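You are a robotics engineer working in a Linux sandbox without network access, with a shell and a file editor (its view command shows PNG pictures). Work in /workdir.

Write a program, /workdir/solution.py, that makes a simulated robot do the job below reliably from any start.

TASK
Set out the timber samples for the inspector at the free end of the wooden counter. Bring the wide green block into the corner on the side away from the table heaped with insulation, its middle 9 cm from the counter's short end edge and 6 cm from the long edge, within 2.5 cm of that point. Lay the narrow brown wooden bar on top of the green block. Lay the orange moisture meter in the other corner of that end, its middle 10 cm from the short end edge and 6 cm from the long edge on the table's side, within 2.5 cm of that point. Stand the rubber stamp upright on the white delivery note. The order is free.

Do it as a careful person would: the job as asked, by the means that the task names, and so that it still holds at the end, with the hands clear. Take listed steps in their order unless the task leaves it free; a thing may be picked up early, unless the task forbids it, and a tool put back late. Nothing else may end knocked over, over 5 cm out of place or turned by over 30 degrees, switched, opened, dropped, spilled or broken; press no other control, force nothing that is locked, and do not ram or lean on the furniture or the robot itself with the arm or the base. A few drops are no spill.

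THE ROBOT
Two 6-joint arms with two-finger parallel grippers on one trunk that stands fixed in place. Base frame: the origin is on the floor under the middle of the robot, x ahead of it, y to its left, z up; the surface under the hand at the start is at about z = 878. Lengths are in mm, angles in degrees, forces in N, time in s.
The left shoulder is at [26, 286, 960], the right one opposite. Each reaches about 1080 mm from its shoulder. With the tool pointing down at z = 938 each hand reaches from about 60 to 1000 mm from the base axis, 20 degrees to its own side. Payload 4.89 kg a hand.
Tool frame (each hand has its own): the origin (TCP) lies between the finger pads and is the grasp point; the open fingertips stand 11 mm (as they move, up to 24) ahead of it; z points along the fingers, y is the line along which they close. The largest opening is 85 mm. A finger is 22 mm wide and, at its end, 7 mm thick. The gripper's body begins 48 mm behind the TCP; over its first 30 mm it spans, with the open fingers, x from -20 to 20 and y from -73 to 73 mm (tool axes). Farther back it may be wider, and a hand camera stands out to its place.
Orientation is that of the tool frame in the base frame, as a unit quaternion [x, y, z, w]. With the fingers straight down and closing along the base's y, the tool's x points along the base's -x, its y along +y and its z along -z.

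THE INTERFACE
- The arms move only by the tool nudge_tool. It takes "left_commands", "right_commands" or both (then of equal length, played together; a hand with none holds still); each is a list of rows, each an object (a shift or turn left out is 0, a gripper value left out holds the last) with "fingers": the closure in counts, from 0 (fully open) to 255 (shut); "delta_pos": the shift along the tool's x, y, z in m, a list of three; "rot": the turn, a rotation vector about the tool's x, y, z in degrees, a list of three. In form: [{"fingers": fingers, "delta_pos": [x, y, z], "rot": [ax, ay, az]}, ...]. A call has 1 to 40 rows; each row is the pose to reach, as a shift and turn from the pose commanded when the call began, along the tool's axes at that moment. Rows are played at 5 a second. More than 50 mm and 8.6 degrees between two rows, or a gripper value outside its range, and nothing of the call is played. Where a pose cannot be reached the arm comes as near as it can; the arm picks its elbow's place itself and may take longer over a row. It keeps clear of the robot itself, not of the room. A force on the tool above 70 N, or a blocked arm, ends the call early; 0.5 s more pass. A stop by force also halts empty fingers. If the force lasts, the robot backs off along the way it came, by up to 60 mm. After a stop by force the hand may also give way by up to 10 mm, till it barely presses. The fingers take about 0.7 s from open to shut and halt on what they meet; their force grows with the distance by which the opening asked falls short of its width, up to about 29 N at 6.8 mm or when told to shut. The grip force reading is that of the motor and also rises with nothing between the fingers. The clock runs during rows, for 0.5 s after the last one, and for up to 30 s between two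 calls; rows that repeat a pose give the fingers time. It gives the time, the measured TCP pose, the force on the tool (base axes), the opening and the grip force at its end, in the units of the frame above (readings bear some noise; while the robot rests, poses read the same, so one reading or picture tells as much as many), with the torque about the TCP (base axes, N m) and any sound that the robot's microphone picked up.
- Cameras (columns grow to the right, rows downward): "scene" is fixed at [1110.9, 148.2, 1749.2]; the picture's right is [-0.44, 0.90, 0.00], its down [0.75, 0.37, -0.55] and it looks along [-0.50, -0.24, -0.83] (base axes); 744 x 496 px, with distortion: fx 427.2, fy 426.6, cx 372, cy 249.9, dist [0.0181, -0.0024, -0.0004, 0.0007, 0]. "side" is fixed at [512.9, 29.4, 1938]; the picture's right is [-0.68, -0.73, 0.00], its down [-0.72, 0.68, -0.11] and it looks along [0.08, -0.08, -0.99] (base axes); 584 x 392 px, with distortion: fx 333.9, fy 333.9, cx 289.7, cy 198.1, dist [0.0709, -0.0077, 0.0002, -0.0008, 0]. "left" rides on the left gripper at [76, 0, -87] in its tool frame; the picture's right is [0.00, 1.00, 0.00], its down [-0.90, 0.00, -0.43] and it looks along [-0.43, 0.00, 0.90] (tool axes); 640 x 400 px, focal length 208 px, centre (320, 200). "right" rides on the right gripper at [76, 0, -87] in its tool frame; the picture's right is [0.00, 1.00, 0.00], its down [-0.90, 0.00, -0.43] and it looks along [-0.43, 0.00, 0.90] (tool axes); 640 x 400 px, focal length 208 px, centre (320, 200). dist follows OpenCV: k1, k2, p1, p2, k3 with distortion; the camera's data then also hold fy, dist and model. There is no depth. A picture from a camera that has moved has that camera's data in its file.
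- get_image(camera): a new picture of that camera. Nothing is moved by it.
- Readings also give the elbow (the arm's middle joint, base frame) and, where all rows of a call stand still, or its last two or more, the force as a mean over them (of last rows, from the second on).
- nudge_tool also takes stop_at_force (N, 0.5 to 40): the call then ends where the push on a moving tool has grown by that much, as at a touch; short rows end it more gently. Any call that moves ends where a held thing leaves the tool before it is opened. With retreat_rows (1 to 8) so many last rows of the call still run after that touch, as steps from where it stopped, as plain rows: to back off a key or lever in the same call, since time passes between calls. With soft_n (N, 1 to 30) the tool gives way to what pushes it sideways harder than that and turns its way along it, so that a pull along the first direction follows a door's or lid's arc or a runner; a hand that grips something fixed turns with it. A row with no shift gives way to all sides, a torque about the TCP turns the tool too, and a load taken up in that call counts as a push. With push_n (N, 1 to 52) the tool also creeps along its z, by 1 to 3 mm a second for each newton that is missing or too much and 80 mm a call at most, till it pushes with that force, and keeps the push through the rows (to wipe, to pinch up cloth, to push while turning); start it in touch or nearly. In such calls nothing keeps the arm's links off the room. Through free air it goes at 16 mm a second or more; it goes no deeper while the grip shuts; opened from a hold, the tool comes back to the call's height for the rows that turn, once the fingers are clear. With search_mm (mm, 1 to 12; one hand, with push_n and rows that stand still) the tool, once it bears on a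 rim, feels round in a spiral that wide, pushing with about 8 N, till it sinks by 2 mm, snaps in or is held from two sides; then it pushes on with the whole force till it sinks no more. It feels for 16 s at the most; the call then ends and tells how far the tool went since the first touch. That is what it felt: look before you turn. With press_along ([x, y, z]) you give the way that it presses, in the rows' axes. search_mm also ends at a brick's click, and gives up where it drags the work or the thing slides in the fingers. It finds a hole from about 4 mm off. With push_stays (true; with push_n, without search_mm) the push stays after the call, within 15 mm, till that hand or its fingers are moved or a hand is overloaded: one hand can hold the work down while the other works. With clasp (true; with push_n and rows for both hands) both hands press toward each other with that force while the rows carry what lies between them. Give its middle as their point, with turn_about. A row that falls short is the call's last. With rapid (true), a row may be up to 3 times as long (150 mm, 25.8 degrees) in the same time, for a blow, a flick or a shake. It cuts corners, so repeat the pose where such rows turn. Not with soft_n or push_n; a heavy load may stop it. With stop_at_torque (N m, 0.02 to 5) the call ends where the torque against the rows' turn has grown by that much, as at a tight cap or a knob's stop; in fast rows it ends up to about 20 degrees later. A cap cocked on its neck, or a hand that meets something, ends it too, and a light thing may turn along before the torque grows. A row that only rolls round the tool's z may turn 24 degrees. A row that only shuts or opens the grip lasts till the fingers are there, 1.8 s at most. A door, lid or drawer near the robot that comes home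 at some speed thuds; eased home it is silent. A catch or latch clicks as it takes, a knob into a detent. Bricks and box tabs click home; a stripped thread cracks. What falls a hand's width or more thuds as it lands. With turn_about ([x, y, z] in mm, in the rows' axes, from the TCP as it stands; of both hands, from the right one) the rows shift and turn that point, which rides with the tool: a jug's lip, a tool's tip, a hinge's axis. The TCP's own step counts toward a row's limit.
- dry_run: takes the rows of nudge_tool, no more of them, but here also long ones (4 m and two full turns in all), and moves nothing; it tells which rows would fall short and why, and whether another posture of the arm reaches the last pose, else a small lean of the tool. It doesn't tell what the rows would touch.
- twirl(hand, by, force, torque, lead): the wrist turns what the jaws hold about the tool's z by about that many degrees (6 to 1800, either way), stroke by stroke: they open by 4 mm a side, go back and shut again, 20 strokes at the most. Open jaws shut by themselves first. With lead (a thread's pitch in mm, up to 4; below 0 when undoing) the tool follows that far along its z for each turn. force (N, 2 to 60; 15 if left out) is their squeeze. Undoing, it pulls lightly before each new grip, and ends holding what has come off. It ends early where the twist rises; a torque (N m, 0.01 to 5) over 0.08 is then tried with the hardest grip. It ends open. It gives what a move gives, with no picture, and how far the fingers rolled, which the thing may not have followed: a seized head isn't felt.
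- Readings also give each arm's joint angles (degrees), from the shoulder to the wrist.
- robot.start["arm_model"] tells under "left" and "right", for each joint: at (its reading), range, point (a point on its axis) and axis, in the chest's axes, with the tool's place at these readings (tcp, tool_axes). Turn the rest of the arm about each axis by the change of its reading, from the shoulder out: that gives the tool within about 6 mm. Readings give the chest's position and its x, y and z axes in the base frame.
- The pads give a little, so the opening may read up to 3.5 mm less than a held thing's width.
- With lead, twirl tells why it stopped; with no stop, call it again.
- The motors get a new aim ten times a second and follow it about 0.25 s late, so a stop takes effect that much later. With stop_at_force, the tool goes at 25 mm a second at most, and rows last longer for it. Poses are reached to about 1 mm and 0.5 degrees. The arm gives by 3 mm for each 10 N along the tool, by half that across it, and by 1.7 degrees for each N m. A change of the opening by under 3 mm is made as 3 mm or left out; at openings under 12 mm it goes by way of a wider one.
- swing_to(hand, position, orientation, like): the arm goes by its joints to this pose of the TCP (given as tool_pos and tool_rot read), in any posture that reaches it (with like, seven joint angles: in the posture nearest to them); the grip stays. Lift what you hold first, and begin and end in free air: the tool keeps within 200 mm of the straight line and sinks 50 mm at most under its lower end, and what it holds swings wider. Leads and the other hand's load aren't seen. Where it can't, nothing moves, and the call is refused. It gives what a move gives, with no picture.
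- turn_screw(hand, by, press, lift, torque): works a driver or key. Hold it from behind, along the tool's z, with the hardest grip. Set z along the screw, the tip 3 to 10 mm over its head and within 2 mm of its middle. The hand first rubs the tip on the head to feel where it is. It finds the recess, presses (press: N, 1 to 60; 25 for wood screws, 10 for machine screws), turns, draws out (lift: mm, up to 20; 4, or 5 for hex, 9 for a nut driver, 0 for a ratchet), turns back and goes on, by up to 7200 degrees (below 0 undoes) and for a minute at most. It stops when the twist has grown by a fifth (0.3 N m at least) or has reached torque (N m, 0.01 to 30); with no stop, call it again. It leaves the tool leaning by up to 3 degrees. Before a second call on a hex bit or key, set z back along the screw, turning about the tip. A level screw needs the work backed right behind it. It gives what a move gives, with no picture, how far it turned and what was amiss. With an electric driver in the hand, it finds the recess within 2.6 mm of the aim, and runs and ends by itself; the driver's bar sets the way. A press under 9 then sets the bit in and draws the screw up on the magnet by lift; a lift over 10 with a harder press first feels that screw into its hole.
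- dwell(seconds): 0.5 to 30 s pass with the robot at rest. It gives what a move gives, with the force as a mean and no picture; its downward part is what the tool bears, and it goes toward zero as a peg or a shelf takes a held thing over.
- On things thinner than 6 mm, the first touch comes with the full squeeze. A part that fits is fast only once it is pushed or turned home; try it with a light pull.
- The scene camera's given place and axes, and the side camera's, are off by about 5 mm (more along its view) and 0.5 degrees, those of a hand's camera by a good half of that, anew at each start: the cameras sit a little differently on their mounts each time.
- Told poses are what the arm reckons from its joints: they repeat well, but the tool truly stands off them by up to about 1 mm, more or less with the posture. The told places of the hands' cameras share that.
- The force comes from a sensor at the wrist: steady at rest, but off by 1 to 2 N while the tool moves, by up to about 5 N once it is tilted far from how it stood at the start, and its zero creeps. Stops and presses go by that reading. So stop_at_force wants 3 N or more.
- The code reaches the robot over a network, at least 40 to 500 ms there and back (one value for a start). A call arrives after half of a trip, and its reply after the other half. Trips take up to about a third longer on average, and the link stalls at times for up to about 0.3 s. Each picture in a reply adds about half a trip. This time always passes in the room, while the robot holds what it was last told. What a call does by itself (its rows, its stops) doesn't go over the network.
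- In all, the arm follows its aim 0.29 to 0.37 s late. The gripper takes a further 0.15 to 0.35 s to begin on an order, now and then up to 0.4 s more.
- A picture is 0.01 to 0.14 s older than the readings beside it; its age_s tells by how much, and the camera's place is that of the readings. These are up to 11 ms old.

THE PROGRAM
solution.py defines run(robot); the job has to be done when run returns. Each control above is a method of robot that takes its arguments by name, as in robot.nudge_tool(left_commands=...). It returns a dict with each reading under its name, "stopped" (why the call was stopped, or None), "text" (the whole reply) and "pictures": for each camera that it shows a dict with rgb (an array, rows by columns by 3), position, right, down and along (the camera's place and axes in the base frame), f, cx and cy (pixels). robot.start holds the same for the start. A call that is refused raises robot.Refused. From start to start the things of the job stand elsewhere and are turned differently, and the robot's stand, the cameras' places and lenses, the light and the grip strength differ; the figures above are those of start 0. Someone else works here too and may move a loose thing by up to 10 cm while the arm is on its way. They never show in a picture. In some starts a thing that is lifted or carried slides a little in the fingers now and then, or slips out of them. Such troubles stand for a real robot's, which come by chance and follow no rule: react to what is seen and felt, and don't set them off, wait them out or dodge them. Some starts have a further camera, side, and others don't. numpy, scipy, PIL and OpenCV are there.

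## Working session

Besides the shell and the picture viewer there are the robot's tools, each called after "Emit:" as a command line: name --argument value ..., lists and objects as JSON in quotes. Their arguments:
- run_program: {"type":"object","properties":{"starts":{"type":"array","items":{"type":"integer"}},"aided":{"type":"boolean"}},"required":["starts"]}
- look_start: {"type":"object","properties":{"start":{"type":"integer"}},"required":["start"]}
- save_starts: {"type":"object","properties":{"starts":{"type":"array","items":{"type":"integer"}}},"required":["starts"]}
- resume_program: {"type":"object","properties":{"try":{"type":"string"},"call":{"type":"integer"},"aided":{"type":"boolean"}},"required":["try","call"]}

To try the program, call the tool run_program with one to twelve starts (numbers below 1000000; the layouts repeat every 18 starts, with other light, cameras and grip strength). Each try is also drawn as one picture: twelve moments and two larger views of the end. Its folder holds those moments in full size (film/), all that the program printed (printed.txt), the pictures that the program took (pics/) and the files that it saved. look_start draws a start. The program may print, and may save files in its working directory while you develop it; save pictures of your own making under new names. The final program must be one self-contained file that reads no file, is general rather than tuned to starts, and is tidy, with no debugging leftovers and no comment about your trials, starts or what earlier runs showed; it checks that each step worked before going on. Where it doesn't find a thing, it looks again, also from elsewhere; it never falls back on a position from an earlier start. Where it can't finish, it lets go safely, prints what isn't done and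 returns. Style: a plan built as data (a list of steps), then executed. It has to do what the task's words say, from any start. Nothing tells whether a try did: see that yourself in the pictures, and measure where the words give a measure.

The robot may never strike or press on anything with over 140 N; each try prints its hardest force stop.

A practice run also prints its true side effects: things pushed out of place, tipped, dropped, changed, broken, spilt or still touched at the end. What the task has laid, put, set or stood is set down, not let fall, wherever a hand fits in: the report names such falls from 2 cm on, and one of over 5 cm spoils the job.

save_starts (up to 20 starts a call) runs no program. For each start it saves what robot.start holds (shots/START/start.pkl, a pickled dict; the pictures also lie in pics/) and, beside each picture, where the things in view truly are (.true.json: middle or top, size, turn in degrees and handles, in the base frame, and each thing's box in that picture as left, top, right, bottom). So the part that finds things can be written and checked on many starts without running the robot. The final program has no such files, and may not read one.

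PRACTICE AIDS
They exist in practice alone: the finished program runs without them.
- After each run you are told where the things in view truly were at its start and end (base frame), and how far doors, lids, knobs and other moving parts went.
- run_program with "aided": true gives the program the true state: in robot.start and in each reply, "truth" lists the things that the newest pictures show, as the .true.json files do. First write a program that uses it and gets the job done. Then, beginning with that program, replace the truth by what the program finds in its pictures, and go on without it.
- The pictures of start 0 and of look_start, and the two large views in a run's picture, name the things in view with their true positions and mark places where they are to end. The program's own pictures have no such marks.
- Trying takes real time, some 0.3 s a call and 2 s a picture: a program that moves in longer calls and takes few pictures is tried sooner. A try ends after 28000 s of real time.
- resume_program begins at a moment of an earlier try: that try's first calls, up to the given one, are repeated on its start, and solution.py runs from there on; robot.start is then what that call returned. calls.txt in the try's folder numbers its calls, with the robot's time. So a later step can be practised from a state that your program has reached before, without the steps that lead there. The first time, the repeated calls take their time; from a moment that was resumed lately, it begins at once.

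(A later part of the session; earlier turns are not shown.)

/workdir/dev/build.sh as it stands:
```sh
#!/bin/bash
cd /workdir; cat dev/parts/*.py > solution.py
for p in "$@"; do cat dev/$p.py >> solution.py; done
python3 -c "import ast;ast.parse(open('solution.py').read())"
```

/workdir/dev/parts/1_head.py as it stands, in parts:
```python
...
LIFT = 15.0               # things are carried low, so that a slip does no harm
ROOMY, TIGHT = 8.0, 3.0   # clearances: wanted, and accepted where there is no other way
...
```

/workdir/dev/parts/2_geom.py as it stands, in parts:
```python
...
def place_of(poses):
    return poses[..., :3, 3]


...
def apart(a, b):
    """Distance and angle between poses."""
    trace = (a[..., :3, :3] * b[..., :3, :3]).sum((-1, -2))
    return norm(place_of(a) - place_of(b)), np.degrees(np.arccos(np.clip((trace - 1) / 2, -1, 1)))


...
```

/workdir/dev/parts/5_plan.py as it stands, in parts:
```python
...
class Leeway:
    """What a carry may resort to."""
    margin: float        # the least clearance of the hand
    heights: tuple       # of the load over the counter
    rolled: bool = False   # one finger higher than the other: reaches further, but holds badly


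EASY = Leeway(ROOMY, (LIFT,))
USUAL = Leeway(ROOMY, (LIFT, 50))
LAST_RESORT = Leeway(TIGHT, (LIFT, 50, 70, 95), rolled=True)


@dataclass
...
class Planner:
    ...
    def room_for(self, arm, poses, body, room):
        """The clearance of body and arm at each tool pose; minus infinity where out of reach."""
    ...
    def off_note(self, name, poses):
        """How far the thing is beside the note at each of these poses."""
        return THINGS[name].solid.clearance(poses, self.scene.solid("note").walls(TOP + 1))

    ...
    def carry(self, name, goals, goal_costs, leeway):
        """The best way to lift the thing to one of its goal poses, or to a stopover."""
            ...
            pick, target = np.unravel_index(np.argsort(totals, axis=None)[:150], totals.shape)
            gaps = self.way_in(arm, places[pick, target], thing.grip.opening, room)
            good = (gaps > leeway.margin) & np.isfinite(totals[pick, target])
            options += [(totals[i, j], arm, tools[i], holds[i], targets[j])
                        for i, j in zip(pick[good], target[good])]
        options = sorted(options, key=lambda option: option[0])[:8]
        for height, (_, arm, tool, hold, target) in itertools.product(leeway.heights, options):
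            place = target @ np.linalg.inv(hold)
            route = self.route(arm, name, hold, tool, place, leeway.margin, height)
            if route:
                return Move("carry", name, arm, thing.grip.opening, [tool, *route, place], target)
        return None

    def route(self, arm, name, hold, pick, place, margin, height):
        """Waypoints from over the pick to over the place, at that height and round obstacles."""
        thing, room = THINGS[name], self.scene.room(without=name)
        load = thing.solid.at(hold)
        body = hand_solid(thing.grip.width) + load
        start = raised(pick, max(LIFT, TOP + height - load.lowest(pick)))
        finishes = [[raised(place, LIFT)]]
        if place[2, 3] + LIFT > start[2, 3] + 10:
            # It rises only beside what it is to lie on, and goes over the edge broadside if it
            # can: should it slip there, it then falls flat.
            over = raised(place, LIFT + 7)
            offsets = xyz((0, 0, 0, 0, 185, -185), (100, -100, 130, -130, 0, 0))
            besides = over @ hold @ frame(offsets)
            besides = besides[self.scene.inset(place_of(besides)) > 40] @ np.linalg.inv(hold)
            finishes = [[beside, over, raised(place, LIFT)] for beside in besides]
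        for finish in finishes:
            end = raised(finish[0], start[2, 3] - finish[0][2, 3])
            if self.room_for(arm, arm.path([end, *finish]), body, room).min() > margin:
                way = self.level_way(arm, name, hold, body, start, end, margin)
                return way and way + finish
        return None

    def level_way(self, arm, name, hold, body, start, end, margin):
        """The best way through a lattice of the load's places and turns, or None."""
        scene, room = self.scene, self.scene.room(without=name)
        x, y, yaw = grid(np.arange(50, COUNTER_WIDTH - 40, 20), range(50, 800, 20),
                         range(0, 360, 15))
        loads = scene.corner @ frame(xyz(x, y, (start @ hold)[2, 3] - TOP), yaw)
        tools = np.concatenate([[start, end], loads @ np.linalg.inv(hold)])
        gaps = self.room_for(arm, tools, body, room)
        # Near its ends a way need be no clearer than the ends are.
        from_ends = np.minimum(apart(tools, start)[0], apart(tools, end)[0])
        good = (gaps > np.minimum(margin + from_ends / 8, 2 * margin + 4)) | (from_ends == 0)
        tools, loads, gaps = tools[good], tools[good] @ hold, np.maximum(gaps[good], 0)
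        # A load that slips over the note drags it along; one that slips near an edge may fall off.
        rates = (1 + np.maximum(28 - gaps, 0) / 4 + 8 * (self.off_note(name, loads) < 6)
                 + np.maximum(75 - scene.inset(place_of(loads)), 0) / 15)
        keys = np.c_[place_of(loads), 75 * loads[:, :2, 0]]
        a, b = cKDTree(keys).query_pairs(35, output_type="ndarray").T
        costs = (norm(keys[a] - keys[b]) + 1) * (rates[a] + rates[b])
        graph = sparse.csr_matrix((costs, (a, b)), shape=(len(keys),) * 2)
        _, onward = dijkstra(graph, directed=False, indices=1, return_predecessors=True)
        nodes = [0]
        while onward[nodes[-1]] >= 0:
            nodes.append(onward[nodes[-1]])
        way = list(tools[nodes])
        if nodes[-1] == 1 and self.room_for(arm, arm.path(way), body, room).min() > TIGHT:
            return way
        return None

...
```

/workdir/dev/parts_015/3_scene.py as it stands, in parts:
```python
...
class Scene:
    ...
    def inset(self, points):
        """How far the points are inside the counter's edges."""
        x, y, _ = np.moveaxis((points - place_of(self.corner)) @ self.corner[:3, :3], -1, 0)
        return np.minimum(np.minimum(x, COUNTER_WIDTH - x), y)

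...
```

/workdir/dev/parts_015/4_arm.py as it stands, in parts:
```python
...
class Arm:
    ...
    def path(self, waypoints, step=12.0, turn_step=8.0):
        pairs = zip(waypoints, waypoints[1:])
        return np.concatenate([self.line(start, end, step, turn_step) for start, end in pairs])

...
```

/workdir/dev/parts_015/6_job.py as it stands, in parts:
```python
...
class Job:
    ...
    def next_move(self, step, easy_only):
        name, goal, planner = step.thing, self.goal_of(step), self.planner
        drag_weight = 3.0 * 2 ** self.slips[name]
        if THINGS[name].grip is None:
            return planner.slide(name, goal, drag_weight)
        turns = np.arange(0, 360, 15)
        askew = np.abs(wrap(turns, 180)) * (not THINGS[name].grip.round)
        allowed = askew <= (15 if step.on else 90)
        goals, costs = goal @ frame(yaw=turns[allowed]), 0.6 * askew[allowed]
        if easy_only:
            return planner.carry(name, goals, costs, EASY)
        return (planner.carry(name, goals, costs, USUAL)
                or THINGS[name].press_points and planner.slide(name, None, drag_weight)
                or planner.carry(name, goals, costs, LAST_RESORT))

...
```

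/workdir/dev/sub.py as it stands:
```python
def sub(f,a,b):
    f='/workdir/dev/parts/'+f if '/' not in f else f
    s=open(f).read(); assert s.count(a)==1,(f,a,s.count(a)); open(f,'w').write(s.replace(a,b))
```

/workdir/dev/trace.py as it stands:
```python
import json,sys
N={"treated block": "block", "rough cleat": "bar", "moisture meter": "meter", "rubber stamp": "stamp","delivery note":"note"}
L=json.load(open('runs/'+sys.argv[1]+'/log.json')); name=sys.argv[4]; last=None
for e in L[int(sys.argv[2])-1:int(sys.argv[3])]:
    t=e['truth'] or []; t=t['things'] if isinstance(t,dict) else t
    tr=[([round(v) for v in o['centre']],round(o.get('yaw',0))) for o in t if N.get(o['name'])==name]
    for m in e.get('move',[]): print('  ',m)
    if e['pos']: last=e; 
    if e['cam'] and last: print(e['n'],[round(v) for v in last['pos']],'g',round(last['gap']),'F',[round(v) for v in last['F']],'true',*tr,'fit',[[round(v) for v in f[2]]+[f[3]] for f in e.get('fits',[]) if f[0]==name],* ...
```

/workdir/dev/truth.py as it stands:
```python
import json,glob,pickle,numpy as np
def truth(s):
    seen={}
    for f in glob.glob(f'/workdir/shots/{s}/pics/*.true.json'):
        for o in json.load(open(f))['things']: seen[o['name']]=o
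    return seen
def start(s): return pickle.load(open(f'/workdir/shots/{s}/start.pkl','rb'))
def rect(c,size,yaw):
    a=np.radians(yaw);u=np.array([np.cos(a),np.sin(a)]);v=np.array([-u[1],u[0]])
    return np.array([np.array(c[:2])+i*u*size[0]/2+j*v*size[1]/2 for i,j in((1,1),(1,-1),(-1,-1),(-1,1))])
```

View /workdir/dev/m1.png

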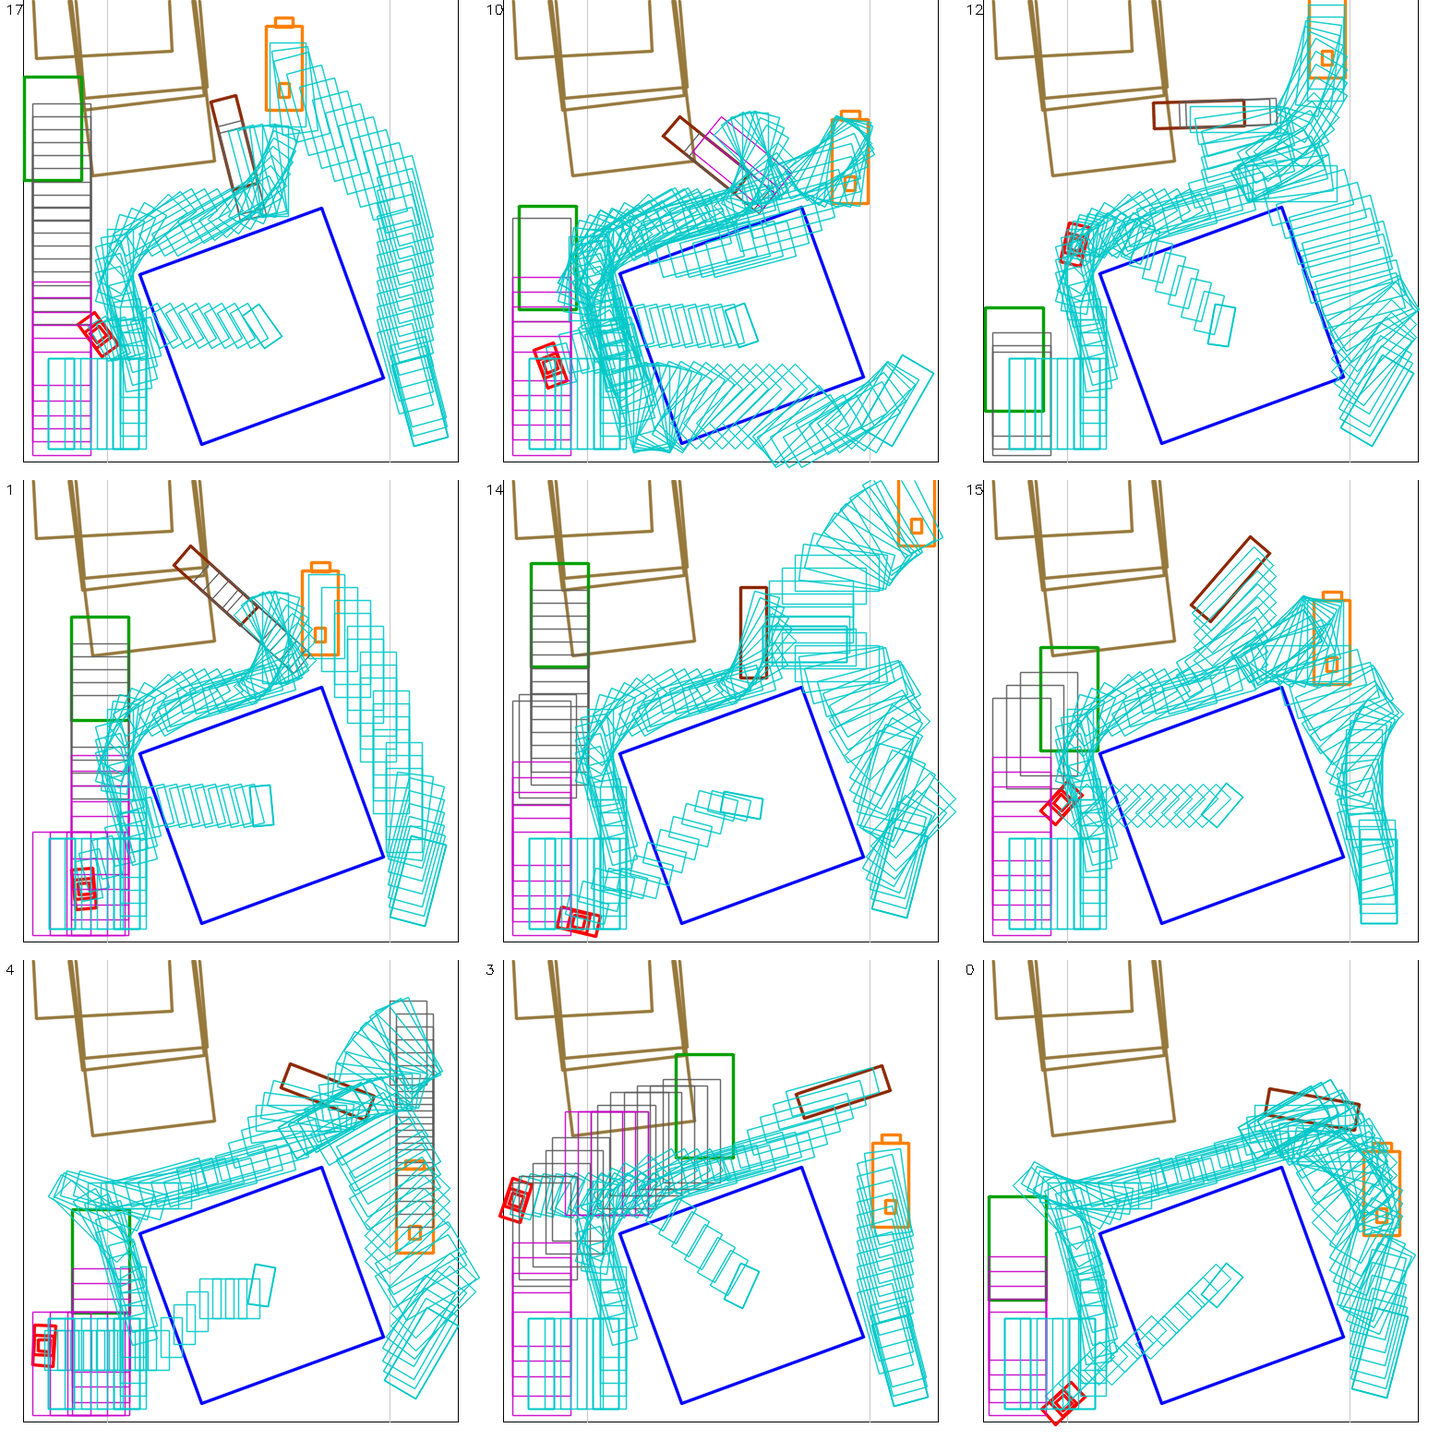

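```bash
cd /workdir && cat > /tmp/e.py <<'E'
import sys; sys.path.insert(0,'/workdir/dev')
from sub import sub
P='5_plan.py'
sub(P,'''    margin: float        # the least clearance of the hand
    heights: tuple       # of the load over the counter
    rolled: bool = False   # one finger higher than the other: reaches further, but holds badly


EASY = Leeway(ROOMY, (LIFT,))
USUAL = Leeway(ROOMY, (LIFT, 50))
LAST_RESORT = Leeway(TIGHT, (LIFT, 50, 70, 95), rolled=True)
''','''    margin: float          # the least clearance of the hand
    heights: tuple         # of the load over the counter
    overlap: float         # of the load with the note, on the way
    rolled: bool = False   # one finger higher than the other: reaches further, but holds badly


EASY = Leeway(ROOMY, (LIFT,), overlap=5)
USUAL = Leeway(ROOMY, (LIFT, 50), overlap=np.inf)
LAST_RESORT = Leeway(TIGHT, (LIFT, 50, 70, 95), overlap=np.inf, rolled=True)
''')
sub(P,'self.route(arm, name, hold, tool, place, leeway.margin, height)','self.route(arm, name, hold, tool, place, leeway, height)')
sub(P,'def route(self, arm, name, hold, pick, place, margin, height)','def route(self, arm, name, hold, pick, place, leeway, height)')
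sub(P,'''body, room).min() > margin:
                way = self.level_way(arm, name, hold, body, start, end, margin)
''','''body, room).min() > leeway.margin:
                way = self.level_way(arm, name, hold, body, start, end, leeway)
''')
sub(P,'def level_way(self, arm, name, hold, body, start, end, margin)','def level_way(self, arm, name, hold, body, start, end, leeway)')
sub(P,'''        gaps = self.room_for(arm, tools, body, room)
        # Near its ends a way need be no clearer than the ends are.
        from_ends = np.minimum(apart(tools, start)[0], apart(tools, end)[0])
        good = (gaps > np.minimum(margin + from_ends / 8, 2 * margin + 4)) | (from_ends == 0)
        tools, loads, gaps = tools[good], tools[good] @ hold, np.maximum(gaps[good], 0)
        # A load that slips over the note drags it along; one that slips near an edge may fall off.
        rates = (1 + np.maximum(28 - gaps, 0) / 4 + 8 * (self.off_note(name, loads) < 6)
                 + np.maximum(75 - scene.inset(place_of(loads)), 0) / 15)
''','''        gaps, paper = self.room_for(arm, tools, body, room), self.off_note(name, tools @ hold)
        # Near its ends a way need be no clearer than the ends are.
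        from_ends = np.minimum(apart(tools, start)[0], apart(tools, end)[0])
        good = gaps > leeway.margin + np.minimum(from_ends / 8, leeway.margin + 4)
        good &= paper > min(paper[:2].min() - 10, -leeway.overlap)
        good[:2] = True
        tools, loads, gaps, paper = tools[good], tools[good] @ hold, gaps[good], paper[good]
        # A load that slips over the note drags it along; one that slips near an edge may fall off.
        rates = (1 + np.clip(28 - gaps, 0, 28) / 4 + np.clip(16 - paper, 0, 16) / 2
                 + np.maximum(75 - scene.inset(place_of(loads)), 0) / 15)
''')
sub('6_job.py','''        if easy_only:
            return planner.carry(name, goals, costs, EASY)
        return (planner.carry(name, goals, costs, USUAL)
''','''        move = planner.carry(name, goals, costs, EASY)
        if move or easy_only:
            return move
        return (planner.carry(name, goals, costs, USUAL)
''')
E
python3 /tmp/e.py && time dev/py dev/t_map.py 17 10 12 8 14 15 4 9 7 0 2 5 6 3 1 11 13 16
```

```text
17 OK   c:stamp:-173/12/15 d:block:30/0/10 p:block:30/0/6 c:meter:17/0/29 d:bar:20/0/2 c:bar:15/0/47
10 OK   c:stamp:-166/11/17 d:block:30/0/1 p:block:30/0/6 d:bar:13/0/2 p:bar:18/0/2 c:bar:15/0/46 c:meter:26/0/17 c:meter:5/0/26
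12 OK   c:stamp:-175/10/16 d:block:30/0/3 c:meter:23/0/16 c:meter:11/0/28 d:bar:30/0/2 c:bar:15/0/44
14 OK   c:stamp:-169/11/15 d:block:30/0/10 p:block:30/0/6 c:bar:14/0/45 c:meter:30/0/18 c:meter:2/0/26
15 OK   c:stamp:-169/12/15 d:block:30/0/3 p:block:30/0/6 c:bar:15/0/43 c:meter:11/0/10 c:meter:-4/1/30
4 OK   c:stamp:-175/11/21 p:block:30/0/4 p:block:30/0/3 c:bar:15/0/44 d:meter:30/0/12 c:meter:25/0/17 c:meter:9/0/25
8 OK   c:stamp:-169/12/19 d:block:29/0/7 p:block:29/0/6 p:block:30/0/3 c:bar:-95/15/57 c:meter:13/0/31
9 OK   c:stamp:-166/10/15 p:block:30/0/2 p:block:30/0/4 c:bar:11/0/45 c:meter:3/0/23
7 OK   c:stamp:-173/11/15 d:block:30/0/3 p:block:30/0/6 c:bar:15/0/41 c:meter:30/0/15 c:meter:5/0/32
0 OK   c:stamp:-169/11/15 p:block:30/0/5 c:bar:9/0/44 c:meter:25/0/19 c:meter:5/0/26
2 OK   c:stamp:-173/11/20 d:block:30/0/11 p:block:30/0/6 c:bar:15/0/47 c:meter:18/0/15
5 OK   c:stamp:-169/10/17 p:block:30/0/2 p:block:30/0/3 c:bar:14/0/45 d:meter:30/0/1 c:meter:17/0/16 c:meter:12/0/22
6 OK   c:stamp:-173/10/13 d:block:30/0/4 p:block:30/0/6 c:bar:14/0/47 d:meter:30/0/1 c:meter:25/0/17 c:meter:9/0/25
3 OK   c:stamp:-173/9/23 d:block:11/0/7 p:block:11/0/3 d:block:15/0/5 p:block:30/0/5 c:bar:15/0/42 c:meter:17/0/17
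1 OK   c:stamp:-173/11/16 d:block:17/0/5 p:block:17/0/6 p:block:30/0/3 c:meter:6/0/25 d:bar:30/0/5 c:bar:15/0/47
11 OK   c:stamp:-169/9/20 d:block:30/0/11 p:block:30/0/5 c:bar:15/0/42 c:meter:17/0/36
13 OK   c:stamp:-169/10/19 d:block:30/0/10 p:block:30/0/6 c:bar:15/0/48 c:meter:30/0/15 c:meter:2/0/26
16 OK   c:stamp:-166/11/19 d:block:30/0/5 p:block:30/0/6 c:bar:14/0/50 c:meter:18/0/28
real	1m43.265s
user	2m54.185s
sys	0m21.534s
```

View /workdir/dev/m1.png

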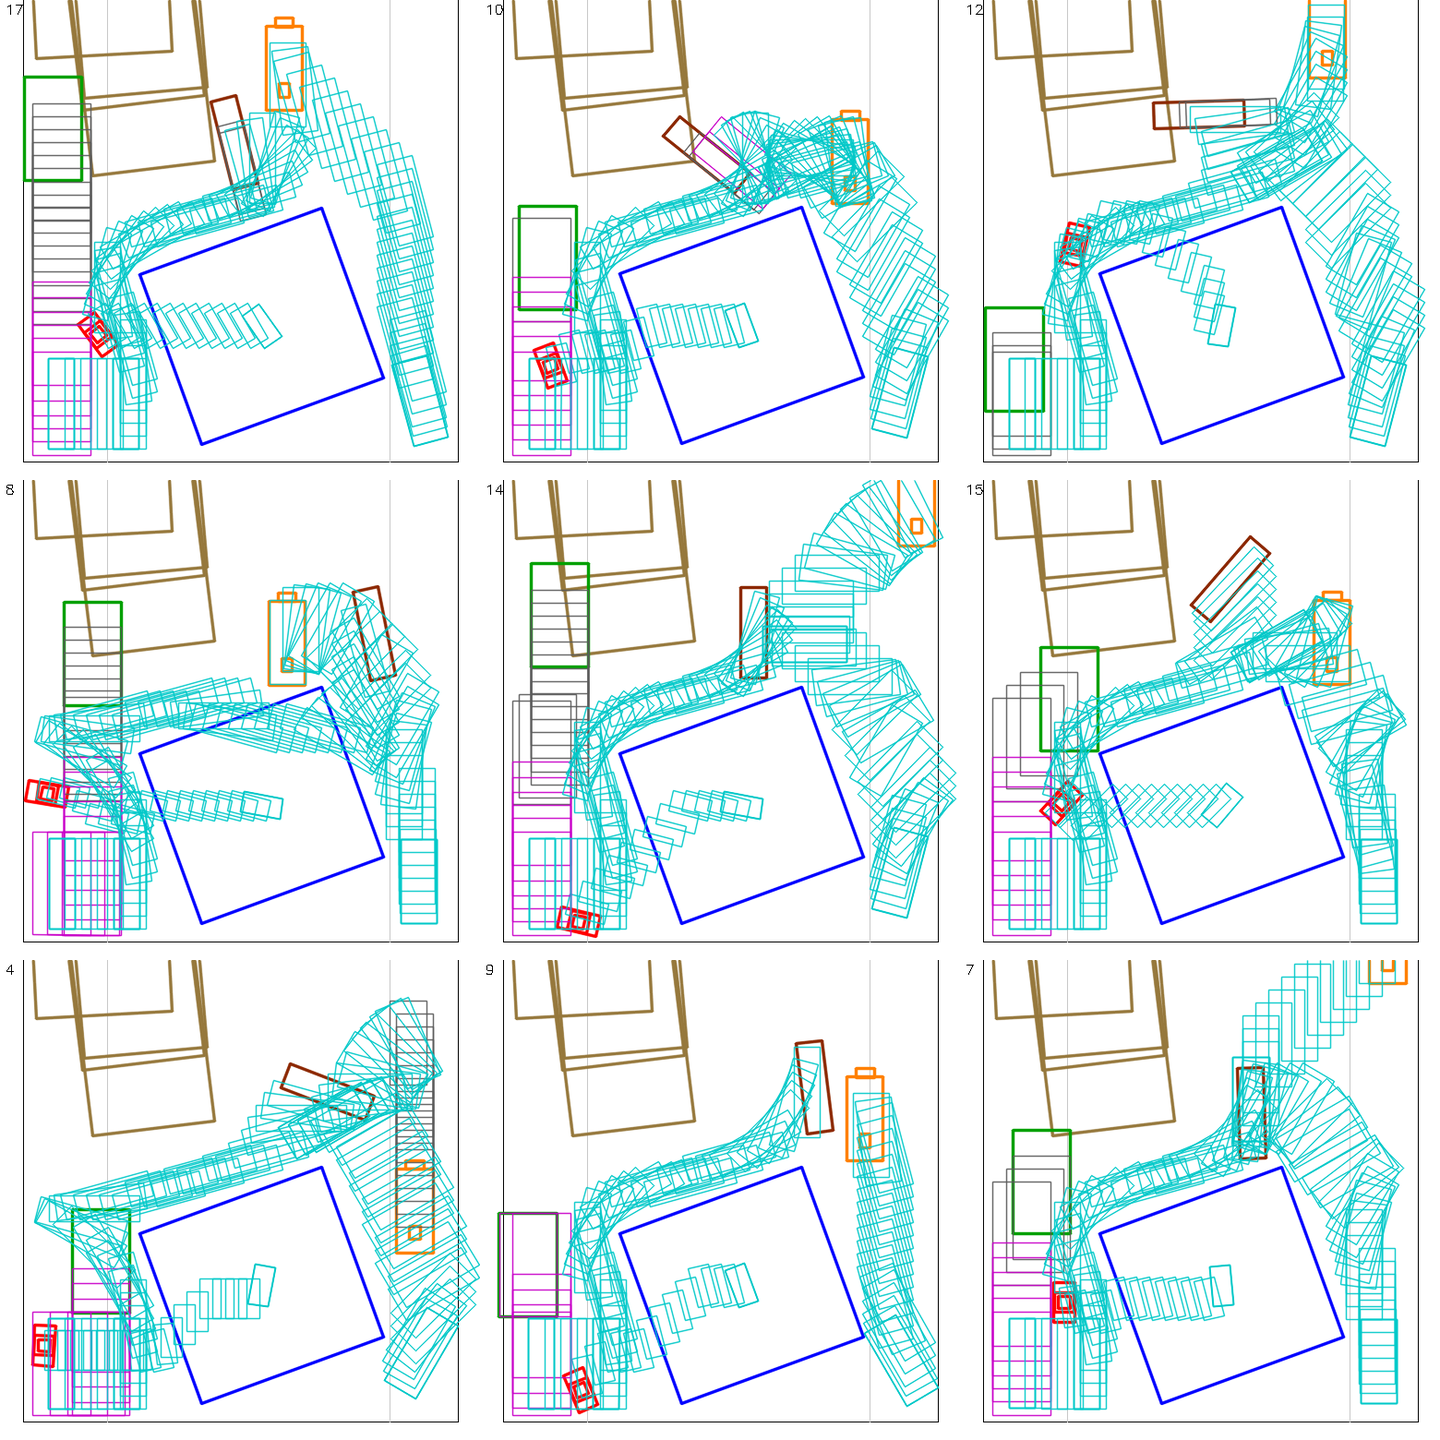

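```bash
cd /workdir && time DETAIL=1 dev/py dev/fake.py 1 2 3 4 5 > /tmp/f.txt 2>&1; grep -c OK /tmp/f.txt; grep -E 'FAIL|LOOP|Error|\[the|HIGH| r-?[0-9]' /tmp/f.txt; grep -oE '[0-9]+s\)' /tmp/f.txt | sort -n | uniq -c | tail -5; awk '{print NF-3}' /tmp/f.txt | sort -n | tail -3
```

```text
Still running in the background as job /tmp/bash_jobs.1000/26e2a078c511 (pid 7096).
```

```bash
cd /workdir && for i in $(seq 100); do [ -f /tmp/bash_jobs.1000/26e2a078c511/rc ] && break; sleep 5; done; cat /tmp/bash_jobs.1000/26e2a078c511/{rc,stdout,stderr}; wc -l /tmp/f.txt
```

```text
0
90
4 3 OK   JUMP (stamp?5s) (block?2s) (meter?0s) c:stamp:r^50HIGH(10s) p:block:r p:block:r c:bar:l d:meter:l[t52 >[997,242]] c:meter:l[t38 >[860,110]] c:meter:r[t30 >[1014,-250]]
      6 5s)
      3 6s)
      4 8s)
      5 9s)
      7 10s)
15
15
16

real	10m46.345s
user	18m30.207s
sys	2m8.414s
90 /tmp/f.txt
```

```bash
cd /workdir && dev/build.sh log && awk 'length>100' dev/parts/*.py
```

```text
(no output)
```

Emit:
run_program --starts '[107,104,109,105,26,28]' --aided true

```text
start 107: the program ran to its end; ended at 649 s after 373 calls; force stops 0; side effects: none; picture: runs/016_start107/film.png
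truly, at the start (base frame, mm): moisture meter middle [705.0, 415.0, 892.0], turned 0.0 degrees; counter frame middle [637.0, 753.0, 439.0], turned -90.0 degrees; rubber stamp middle [417.0, -3.0, 917.0], turned 127.0 degrees; delivery note middle [670.0, 10.0, 878.0], its own corners [[481.0, 90.0, 878.0], [577.0, -173.0, 878.0], [859.0, -70.0, 878.0], [763.0, 193.0, 878.0]], 100% lying open; treated block middle [347.0, 315.0, 897.0], turned -90.0 degrees; rough cleat middle [628.0, 294.0, 897.0], turned 104.0 degrees; moisture meter power switch middle [705.0, 375.0, 922.0], turned to -0.0 degrees (shut 0.0, open 50.0); flooring plank middle [450.0, 685.0, 927.0], turned -83.0 degrees; flooring plank middle [460.0, 725.0, 941.0], turned -85.0 degrees; flooring plank middle [440.0, 730.0, 955.0], turned -83.0 degrees
truly, at the end (base frame, mm): moisture meter middle [912.0, -102.0, 892.0], turned 15.0 degrees; counter frame middle [637.0, 753.0, 439.0], turned -90.0 degrees; rubber stamp middle [671.0, 9.0, 917.0], turned 123.0 degrees; delivery note middle [670.0, 9.0, 878.0], its own corners [[482.0, 91.0, 878.0], [575.0, -173.0, 878.0], [858.0, -73.0, 878.0], [765.0, 191.0, 878.0]], 100% lying open; treated block middle [357.0, -110.0, 897.0], turned -90.0 degrees; rough cleat middle [356.0, -110.0, 935.0], turned 89.0 degrees; flooring plank middle [440.0, 730.0, 955.0], turned -83.0 degrees; flooring plank middle [460.0, 725.0, 941.0], turned -85.0 degrees; flooring plank middle [450.0, 685.0, 927.0], turned -83.0 degrees; flooring plank middle [410.0, 1030.0, 899.0], turned -87.0 degrees
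truly, parts that move: moisture meter power switch turns from 0 (shut) to 50 (open) degrees: -0 at the start, -0 to -0 on the way, -0 at the end
#16 carry stamp r
#56 drag block l
#93 push block r
   GONE 98 block
Moving the block: something is not where it was expected; looking again.
#105 push block r
#122 push block r
#138 carry meter l
Moving the meter: it slides in the jaws; looking again.
#179 carry meter l
Moving the meter: something is not where it was expected; looking again.
#191 carry meter l
Moving the meter: something is not where it was expected; looking again.
#203 carry meter l
Moving the meter: something is not where it was expected; looking again.
#215 carry meter l
Moving the meter: something is not where it was expected; looking again.
#227 carry meter l
Moving the meter: something is not where it was expected; looking again.
#239 carry meter l
Moving the meter: something is not where it was expected; looking again.
#250 carry meter l
Moving the meter: something is not where it was expected; looking again.
#261 carry meter l
#296 drag bar l
#318 carry bar r
Everything was seen in its place.

start 104: the program ran to its end; ended at 486 s after 322 calls; force stops 0; side effects: none; picture: runs/016_start104/film.png
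truly, at the start (base frame, mm): moisture meter middle [990.0, 383.0, 892.0], turned 0.0 degrees; counter frame middle [687.0, 653.0, 439.0], turned -90.0 degrees; rubber stamp middle [468.0, -270.0, 917.0], turned 167.0 degrees; delivery note middle [720.0, -90.0, 878.0], its own corners [[531.0, -10.0, 878.0], [627.0, -273.0, 878.0], [909.0, -170.0, 878.0], [813.0, 93.0, 878.0]], 100% lying open; treated block middle [438.0, 204.0, 897.0], turned -90.0 degrees; rough cleat middle [738.0, 177.0, 897.0], turned 90.0 degrees; flooring plank middle [490.0, 630.0, 955.0], turned -83.0 degrees; flooring plank middle [510.0, 625.0, 941.0], turned -85.0 degrees; flooring plank middle [500.0, 585.0, 927.0], turned -83.0 degrees; flooring plank middle [460.0, 930.0, 899.0], turned -87.0 degrees; flooring plank middle [440.0, 950.0, 913.0], turned -87.0 degrees
truly, at the end (base frame, mm): moisture meter middle [963.0, -199.0, 892.0], turned 166.0 degrees; counter frame middle [687.0, 653.0, 439.0], turned -90.0 degrees; rubber stamp middle [720.0, -90.0, 917.0], turned 168.0 degrees; delivery note middle [720.0, -90.0, 878.0], its own corners [[531.0, -10.0, 878.0], [627.0, -273.0, 878.0], [909.0, -170.0, 878.0], [813.0, 93.0, 878.0]], 100% lying open; treated block middle [410.0, -210.0, 897.0], turned -90.0 degrees; rough cleat middle [410.0, -211.0, 935.0], turned 90.0 degrees; flooring plank middle [490.0, 630.0, 955.0], turned -83.0 degrees; flooring plank middle [510.0, 625.0, 941.0], turned -85.0 degrees; flooring plank middle [500.0, 585.0, 927.0], turned -83.0 degrees; flooring plank middle [460.0, 930.0, 899.0], turned -87.0 degrees; flooring plank middle [440.0, 950.0, 913.0], turned -87.0 degrees
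truly, parts that move: moisture meter power switch turns from 0 (shut) to 50 (open) degrees: -0 at the start, -0 to -0 on the way, -0 at the end
#15 carry stamp l
#56 drag block r
#90 push block r
#110 carry bar l
Moving the bar: it slides in the jaws; looking again.
#127 carry bar l
Moving the bar: it slides in the jaws; looking again.
#144 carry bar l
#195 carry meter l
#227 carry meter r
Moving the meter: it slides in the jaws; looking again.
#245 carry meter r
Moving the meter: it slides in the jaws; looking again.
#265 carry meter r
Moving the meter: it slides in the jaws; looking again.
#285 carry meter r
Everything was seen in its place.

start 109: the program ran to its end; ended at 491 s after 277 calls; force stops 0; side effects: none; picture: runs/016_start109/film.png
truly, at the start (base frame, mm): moisture meter middle [811.0, 114.0, 892.0], turned 0.0 degrees; counter frame middle [687.0, 553.0, 439.0], turned -90.0 degrees; rubber stamp middle [445.0, -319.0, 917.0], turned 96.0 degrees; delivery note middle [720.0, -190.0, 878.0], its own corners [[531.0, -110.0, 878.0], [627.0, -373.0, 878.0], [909.0, -270.0, 878.0], [813.0, -7.0, 878.0]], 100% lying open; treated block middle [470.0, 21.0, 897.0], turned -90.0 degrees; rough cleat middle [649.0, 150.0, 897.0], turned -42.0 degrees; moisture meter power switch middle [811.0, 74.0, 922.0], turned to -0.0 degrees (shut 0.0, open 50.0); flooring plank middle [500.0, 485.0, 927.0], turned -83.0 degrees; flooring plank middle [510.0, 525.0, 941.0], turned -85.0 degrees; flooring plank middle [490.0, 530.0, 955.0], turned -83.0 degrees
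truly, at the end (base frame, mm): moisture meter middle [963.0, -301.0, 892.0], turned -15.0 degrees; counter frame middle [687.0, 553.0, 439.0], turned -90.0 degrees; rubber stamp middle [720.0, -190.0, 917.0], turned 94.0 degrees; delivery note middle [720.0, -190.0, 878.0], its own corners [[531.0, -110.0, 878.0], [627.0, -373.0, 878.0], [909.0, -270.0, 878.0], [813.0, -7.0, 878.0]], 100% lying open; treated block middle [409.0, -311.0, 897.0], turned -90.0 degrees; rough cleat middle [409.0, -312.0, 935.0], turned -89.0 degrees; flooring plank middle [490.0, 530.0, 955.0], turned -83.0 degrees; flooring plank middle [510.0, 525.0, 941.0], turned -85.0 degrees; flooring plank middle [440.0, 850.0, 913.0], turned -87.0 degrees; flooring plank middle [460.0, 830.0, 899.0], turned -87.0 degrees; flooring plank middle [500.0, 485.0, 927.0], turned -83.0 degrees
truly, parts that move: moisture meter power switch turns from 0 (shut) to 50 (open) degrees: -0 at the start, -0 to -0 on the way, -0 at the end
#15 carry stamp r
#56 drag block r
#82 push block r
#101 push block r
   GONE 116 bar
#116 carry meter r
   GONE 118 bar
Moving the meter: it slides in the jaws; looking again.
   GONE 132 bar
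   GONE 134 bar
#134 carry meter r
   GONE 136 bar
Moving the meter: something is not where it was expected; looking again.
#140 carry meter r
   GONE 144 bar
   GONE 150 bar
#187 drag bar r
#212 carry bar l
Everything was seen in its place.

start 105: the program ran to its end; ended at 455 s after 233 calls; force stops 0; side effects: none; picture: runs/016_start105/film.png
truly, at the start (base frame, mm): moisture meter middle [841.0, 169.0, 892.0], turned 0.0 degrees; counter frame middle [637.0, 653.0, 439.0], turned -90.0 degrees; rubber stamp middle [422.0, -86.0, 917.0], turned -132.0 degrees; delivery note middle [670.0, -90.0, 878.0], its own corners [[481.0, -10.0, 878.0], [577.0, -273.0, 878.0], [859.0, -170.0, 878.0], [763.0, 93.0, 878.0]], 100% lying open; treated block middle [434.0, 75.0, 897.0], turned -90.0 degrees; rough cleat middle [683.0, 260.0, 897.0], turned 49.0 degrees; moisture meter power switch middle [841.0, 128.0, 922.0], turned to -0.0 degrees (shut 0.0, open 50.0)
truly, at the end (base frame, mm): moisture meter middle [913.0, -199.0, 892.0], turned 5.0 degrees; counter frame middle [637.0, 653.0, 439.0], turned -90.0 degrees; rubber stamp middle [671.0, -90.0, 917.0], turned -131.0 degrees; delivery note middle [670.0, -90.0, 878.0], its own corners [[481.0, -10.0, 878.0], [577.0, -273.0, 878.0], [859.0, -170.0, 878.0], [763.0, 93.0, 878.0]], 100% lying open; treated block middle [360.0, -211.0, 897.0], turned -90.0 degrees; rough cleat middle [360.0, -212.0, 935.0], turned 90.0 degrees; flooring plank middle [440.0, 630.0, 955.0], turned -83.0 degrees; flooring plank middle [460.0, 625.0, 941.0], turned -85.0 degrees; flooring plank middle [450.0, 585.0, 927.0], turned -83.0 degrees; flooring plank middle [410.0, 930.0, 899.0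], turned -87.0 degrees; flooring plank middle [390.0, 950.0, 913.0], turned -87.0 degrees
truly, parts that move: moisture meter power switch turns from 0 (shut) to 50 (open) degrees: -0 at the start, -0 to -0 on the way, -0 at the end
#15 carry stamp l
   GONE 22 stamp
Moving the stamp: something is not where it was expected; looking again.
#28 carry stamp l
#67 drag block l
#91 push block r
#114 carry bar l
Moving the bar: it slides in the jaws; looking again.
#133 carry bar l
#190 carry meter r
Everything was seen in its place.

start 26: the program ran to its end; ended at 490 s after 261 calls; force stops 0; side effects: none; picture: runs/016_start26/film.png
truly, at the start (base frame, mm): moisture meter middle [709.0, 218.0, 892.0], turned 0.0 degrees; counter frame middle [637.0, 703.0, 439.0], turned -90.0 degrees; rubber stamp middle [338.0, -22.0, 917.0], turned 170.0 degrees; delivery note middle [670.0, -40.0, 878.0], its own corners [[481.0, 40.0, 878.0], [577.0, -223.0, 878.0], [859.0, -120.0, 878.0], [763.0, 143.0, 878.0]], 100% lying open; treated block middle [408.0, 195.0, 897.0], turned -90.0 degrees; rough cleat middle [844.0, 226.0, 897.0], turned 101.0 degrees; moisture meter power switch middle [709.0, 178.0, 922.0], turned to -0.0 degrees (shut 0.0, open 50.0); flooring plank middle [450.0, 635.0, 927.0], turned -83.0 degrees; flooring plank middle [460.0, 675.0, 941.0], turned -85.0 degrees; flooring plank middle [440.0, 680.0, 955.0], turned -83.0 degrees
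truly, at the end (base frame, mm): moisture meter middle [913.0, -151.0, 892.0], turned 0.0 degrees; counter frame middle [637.0, 703.0, 439.0], turned -90.0 degrees; rubber stamp middle [671.0, -40.0, 917.0], turned 168.0 degrees; delivery note middle [670.0, -40.0, 878.0], its own corners [[481.0, 40.0, 878.0], [577.0, -223.0, 878.0], [859.0, -120.0, 878.0], [763.0, 143.0, 878.0]], 100% lying open; treated block middle [360.0, -162.0, 897.0], turned -90.0 degrees; rough cleat middle [361.0, -163.0, 935.0], turned 90.0 degrees; flooring plank middle [440.0, 680.0, 955.0], turned -83.0 degrees; flooring plank middle [460.0, 675.0, 941.0], turned -85.0 degrees; flooring plank middle [450.0, 635.0, 927.0], turned -83.0 degrees; flooring plank middle [410.0, 980.0, 899.0], turned -87.0 degrees; flooring plank middle [390.0, 1000.0, 913.0], turned -87.0 degrees; flooring plank middle [400.0, 995.0, 885.0], turned -87.0 degrees
truly, parts that move: moisture meter power switch turns from 0 (shut) to 50 (open) degrees: -0 at the start, -0 to -0 on the way, -0 at the end
#14 carry stamp l
#57 drag block l
#87 push block r
#106 push block r
#130 carry bar l
#210 carry meter r
Everything was seen in its place.

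start 28: the program ran to its end; ended at 542 s after 331 calls; force stops 0; side effects: none; picture: runs/016_start28/film.png
truly, at the start (base frame, mm): moisture meter middle [888.0, 220.0, 892.0], turned 0.0 degrees; counter frame middle [687.0, 703.0, 439.0], turned -90.0 degrees; rubber stamp middle [424.0, -102.0, 917.0], turned 111.0 degrees; delivery note middle [720.0, -40.0, 878.0], its own corners [[531.0, 40.0, 878.0], [627.0, -223.0, 878.0], [909.0, -120.0, 878.0], [813.0, 143.0, 878.0]], 100% lying open; treated block middle [420.0, 65.0, 897.0], turned -90.0 degrees; rough cleat middle [666.0, 224.0, 897.0], turned -39.0 degrees; moisture meter power switch middle [888.0, 179.0, 922.0], turned to -0.0 degrees (shut 0.0, open 50.0); flooring plank middle [500.0, 635.0, 927.0], turned -83.0 degrees
truly, at the end (base frame, mm): moisture meter middle [961.0, -151.0, 892.0], turned 165.0 degrees; counter frame middle [687.0, 703.0, 439.0], turned -90.0 degrees; rubber stamp middle [718.0, -41.0, 917.0], turned 112.0 degrees; delivery note middle [720.0, -40.0, 878.0], its own corners [[531.0, 40.0, 878.0], [627.0, -223.0, 878.0], [909.0, -120.0, 878.0], [813.0, 143.0, 878.0]], 100% lying open; treated block middle [410.0, -159.0, 897.0], turned -90.0 degrees; rough cleat middle [409.0, -160.0, 935.0], turned -90.0 degrees; flooring plank middle [490.0, 680.0, 955.0], turned -83.0 degrees; flooring plank middle [510.0, 675.0, 941.0], turned -85.0 degrees; flooring plank middle [500.0, 635.0, 927.0], turned -83.0 degrees; flooring plank middle [440.0, 1000.0, 913.0], turned -87.0 degrees
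truly, parts that move: moisture meter power switch turns from 0 (shut) to 50 (open) degrees: -0 at the start, -0 to -0 on the way, -0 at the end
#14 carry stamp l
Moving the stamp: it slides in the jaws; looking again.
#36 carry stamp l
Moving the stamp: it slides in the jaws; looking again.
#60 carry stamp l
#87 drag block l
#102 push block r
#130 drag bar l
#148 push bar l
#163 carry bar l
Moving the bar: it slides in the jaws; looking again.
#180 carry bar l
#236 carry meter l
#263 carry meter r
Moving the meter: it slides in the jaws; looking again.
#279 carry meter r
Everything was seen in its place.
```

```bash
cd /workdir; python3 dev/trace.py 016_start107 165 275 meter | cut -c1-170 | head -60; cat dev/showfit.py | head -20
```

```text
166 [847, 153, 919] g 56 F [-1, 0, 0] true ([849, 148, 907], 15) fit [] -1 
168 [866, 114, 919] g 56 F [-1, 0, 0] true ([868, 109, 907], 15) fit [] 0 
170 [867, 74, 919] g 56 F [0, 0, -1] true ([869, 69, 906], 15) fit [] -1 
172 [886, 34, 920] g 56 F [-2, 0, 3] true ([884, 43, 892], 16) fit [] 18 
176 [872, 90, 993] g 85 F [0, -1, 2] true ([884, 42, 892], 16) fit [[884, 41, 878, 106, 0.57]] 
   carry meter left gap 85.0 from [883, 47, 904] yaw -74 tilt 38 roll 0 n=10 zmax 919 -> [911, -102, 878] yaw 105 (1.4s)
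179 [863, 114, 994] g 85 F [-1, 0, 1] true ([884, 42, 892], 16) fit [[883, 40, 878, 106, 0.56]] 
181 [868, 97, 971] g 85 F [-1, -1, 2] true ([884, 42, 892], 16) fit [[883, 40, 878, 106, 0.54]] 
183 [873, 80, 949] g 85 F [0, 0, 2] true ([884, 42, 892], 16) fit [[884, 40, 878, 107, 0.52]] 
185 [877, 64, 926] g 85 F [-1, 0, 2] true ([884, 42, 892], 16) fit [[884, 39, 878, 107, 0.47]] 
187 [883, 47, 903] g 85 F [-1, 0, 2] true ([884, 42, 892], 16) fit [[865, 38, 878, 81, 0.34]] 
189 [864, 115, 994] g 85 F [-1, -1, 1] true ([884, 42, 892], 16) fit [[883, 40, 878, 106, 0.52]] 
   carry meter left gap 85.0 from [882, 46, 904] yaw -74 tilt 38 roll 0 n=10 zmax 919 -> [911, -102, 878] yaw 105 (1.5s)
191 [862, 113, 993] g 85 F [0, -1, 1] true ([884, 42, 892], 16) fit [[884, 40, 878, 106, 0.56]] 
193 [867, 96, 971] g 85 F [0, 0, 2] true ([884, 42, 892], 16) fit [[884, 40, 878, 106, 0.55]] 
195 [872, 80, 949] g 85 F [-1, 0, 2] true ([884, 42, 892], 16) fit [[884, 40, 878, 106, 0.52]] 
197 [876, 62, 926] g 85 F [-1, 0, 2] true ([884, 42, 892], 16) fit [[884, 40, 878, 106, 0.47]] 
199 [882, 46, 904] g 85 F [-1, 0, 2] true ([884, 42, 892], 16) fit [[867, 42, 878, 83, 0.42]] 
201 [862, 112, 994] g 85 F [-1, 0, 1] true ([884, 42, 892], 16) fit [[883, 41, 878, 105, 0.52]] 
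   carry meter left gap 85.0 from [882, 47, 904] yaw -75 tilt 38 roll 0 n=10 zmax 919 -> [911, -102, 878] yaw 105 (1.6s)
203 [864, 114, 994] g 85 F [-1, 0, 2] true ([884, 42, 892], 16) fit [[884, 40, 878, 106, 0.56]] 
205 [868, 97, 971] g 85 F [0, 0, 2] true ([884, 42, 892], 16) fit [[884, 41, 878, 107, 0.55]] 
207 [872, 81, 949] g 85 F [-1, 0, 2] true ([884, 42, 892], 16) fit [[884, 40, 878, 106, 0.52]] 
209 [877, 62, 926] g 85 F [0, 0, 2] true ([884, 42, 892], 16) fit [[884, 40, 878, 106, 0.47]] 
211 [882, 47, 904] g 85 F [-1, -1, 1] true ([884, 42, 892], 16) fit [[866, 43, 878, 82, 0.4]] 
213 [864, 114, 994] g 85 F [-1, -1, 1] true ([884, 42, 892], 16) fit [[883, 41, 878, 106, 0.53]] 
   carry meter left gap 85.0 from [882, 47, 904] yaw -74 tilt 38 roll 0 n=10 zmax 919 -> [911, -102, 878] yaw 105 (1.6s)
215 [862, 113, 994] g 85 F [0, -1, 2] true ([884, 42, 892], 16) fit [[883, 41, 878, 106, 0.56]] 
217 [867, 97, 972] g 85 F [-1, 0, 1] true ([884, 42, 892], 16) fit [[884, 41, 878, 107, 0.55]] 
219 [872, 80, 948] g 85 F [-1, 0, 2] true ([884, 42, 892], 16) fit [[884, 40, 878, 106, 0.52]] 
221 [876, 63, 926] g 85 F [-1, 0, 2] true ([884, 42, 892], 16) fit [[884, 40, 878, 106, 0.47]] 
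223 [882, 47, 904] g 85 F [-1, 0, 2] true ([884, 42, 892], 16) fit [[868, 41, 878, 86, 0.41]] 
225 [864, 114, 993] g 85 F [-1, -1, 1] true ([884, 42, 892], 16) fit [[883, 41, 878, 106, 0.52]] 
   carry meter left gap 85.0 from [881, 46, 904] yaw -74 tilt 38 roll 0 n=10 zmax 919 -> [911, -102, 878] yaw 105 (1.5s)
227 [862, 113, 994] g 85 F [-1, -1, 1] true ([884, 42, 892], 16) fit [[883, 41, 878, 106, 0.56]] 
229 [866, 97, 971] g 85 F [-1, 0, 2] true ([884, 42, 892], 16) fit [[884, 40, 878, 106, 0.55]] 
231 [872, 80, 949] g 85 F [-1, 0, 2] true ([884, 42, 892], 16) fit [[884, 40, 878, 106, 0.51]] 
233 [876, 63, 926] g 85 F [-1, 0, 2] true ([884, 42, 892], 16) fit [[884, 40, 878, 106, 0.47]] 
235 [881, 46, 904] g 85 F [-1, 0, 2] true ([884, 42, 892], 16) fit [[867, 43, 878, 84, 0.4]] 
237 [862, 113, 993] g 85 F [-1, -1, 1] true ([884, 42, 892], 16) fit [[883, 41, 878, 106, 0.52]] 
   carry meter left gap 85.0 from [882, 47, 904] yaw -74 tilt 38 roll 0 n=10 zmax 919 -> [911, -102, 878] yaw 105 (1.6s)
239 [863, 115, 993] g 85 F [-1, -1, 2] true ([884, 42, 892], 16) fit [[883, 41, 878, 106, 0.56]] 
241 [868, 98, 971] g 85 F [-1, 0, 2] true ([884, 42, 892], 16) fit [[884, 41, 878, 106, 0.55]] 
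243 [871, 81, 949] g 85 F [-1, 0, 1] true ([884, 42, 892], 16) fit [[884, 40, 878, 106, 0.51]] 
245 [877, 64, 926] g 85 F [-1, 0, 2] true ([884, 42, 892], 16) fit [[884, 39, 878, 106, 0.47]] 
247 [882, 47, 904] g 85 F [0, 0, 2] true ([884, 42, 892], 16) fit [[867, 42, 878, 82, 0.4]] 
249 [863, 114, 993] g 85 F [-1, -1, 1] true ([884, 42, 892], 16) fit [[884, 40, 878, 106, 0.53]] 
   carry meter left gap 85.0 from [882, 46, 904] yaw -74 tilt 38 roll 0 n=10 zmax 919 -> [911, -102, 878] yaw 105 (1.5s)
250 [863, 114, 993] g 85 F [-1, -1, 1] true ([884, 42, 892], 16) fit [[883, 40, 878, 106, 0.56]] 
252 [868, 97, 971] g 85 F [-1, 0, 2] true ([884, 42, 892], 16) fit [[883, 40, 878, 106, 0.55]] 
254 [873, 80, 949] g 85 F [-1, -1, 2] true ([884, 42, 892], 16) fit [[884, 40, 878, 106, 0.52]] 
256 [877, 63, 926] g 85 F [0, 0, 1] true ([884, 42, 892], 16) fit [[884, 40, 878, 106, 0.47]] 
258 [882, 46, 904] g 85 F [-1, 0, 1] true ([884, 42, 892], 16) fit [[868, 42, 878, 84, 0.4]] 
260 [863, 113, 994] g 85 F [-1, -1, 1] true ([884, 42, 892], 16) fit [[883, 41, 878, 106, 0.52]] 
   carry meter left gap 85.0 from [882, 46, 904] yaw -74 tilt 38 roll 0 n=10 zmax 919 -> [911, -102, 878] yaw 105 (1.6s)
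261 [863, 113, 994] g 85 F [-1, -1, 1] true ([884, 42, 892], 16) fit [[883, 41, 878, 106, 0.56]] 
263 [867, 96, 971] g 85 F [0, 0, 2] true ([884, 42, 892], 16) fit [[883, 40, 878, 106, 0.55]] 
265 [871, 79, 948] g 85 F [-1, 0, 2] true ([884, 42, 892], 16) fit [[883, 40, 878, 106, 0.51]] 
267 [877, 63, 927] g 85 F [-1, 0, 2] true ([884, 42, 892], 16) fit [[884, 40, 878, 106, 0.47]] 
269 [882, 47, 904] g 85 F [-1, 0, 2] true ([884, 42, 892], 16) fit [[884, 39, 878, 106, 0.32]] 
from vis import *
ims=[];lab=[]
for a in sys.argv[1:]:
    run,n,name=a.split(':'); d=[d for d in load('runs/'+run) if d['n']==int(n)][0]
    f=[f for f in d['entry'].get('fits',[]) if f[0]==name]; b=d['entry']['belief'][name]
    p=f[-1][2] if f else b
    v=view(d); im=picture(d['file'])['rgb']; t=truths(d)
    sc=S.Scene(); sc.poses={k:S.frame(x[:3],x[3]) for k,x in d['entry']['belief'].items()}
    im[np.isnan(sc.search([v],name).images[0][1])]//=np.uint8([1,1,3])
    ims.append(draw(v,{name:S.frame(p[:3],p[3])},im)); lab.append(f"{a} {err(name,S.frame(p[:3],p[3]),t[name])} {f[-1][3] if f else ''}")
mont(ims,'dev/m1.png',3,600,lab)
```

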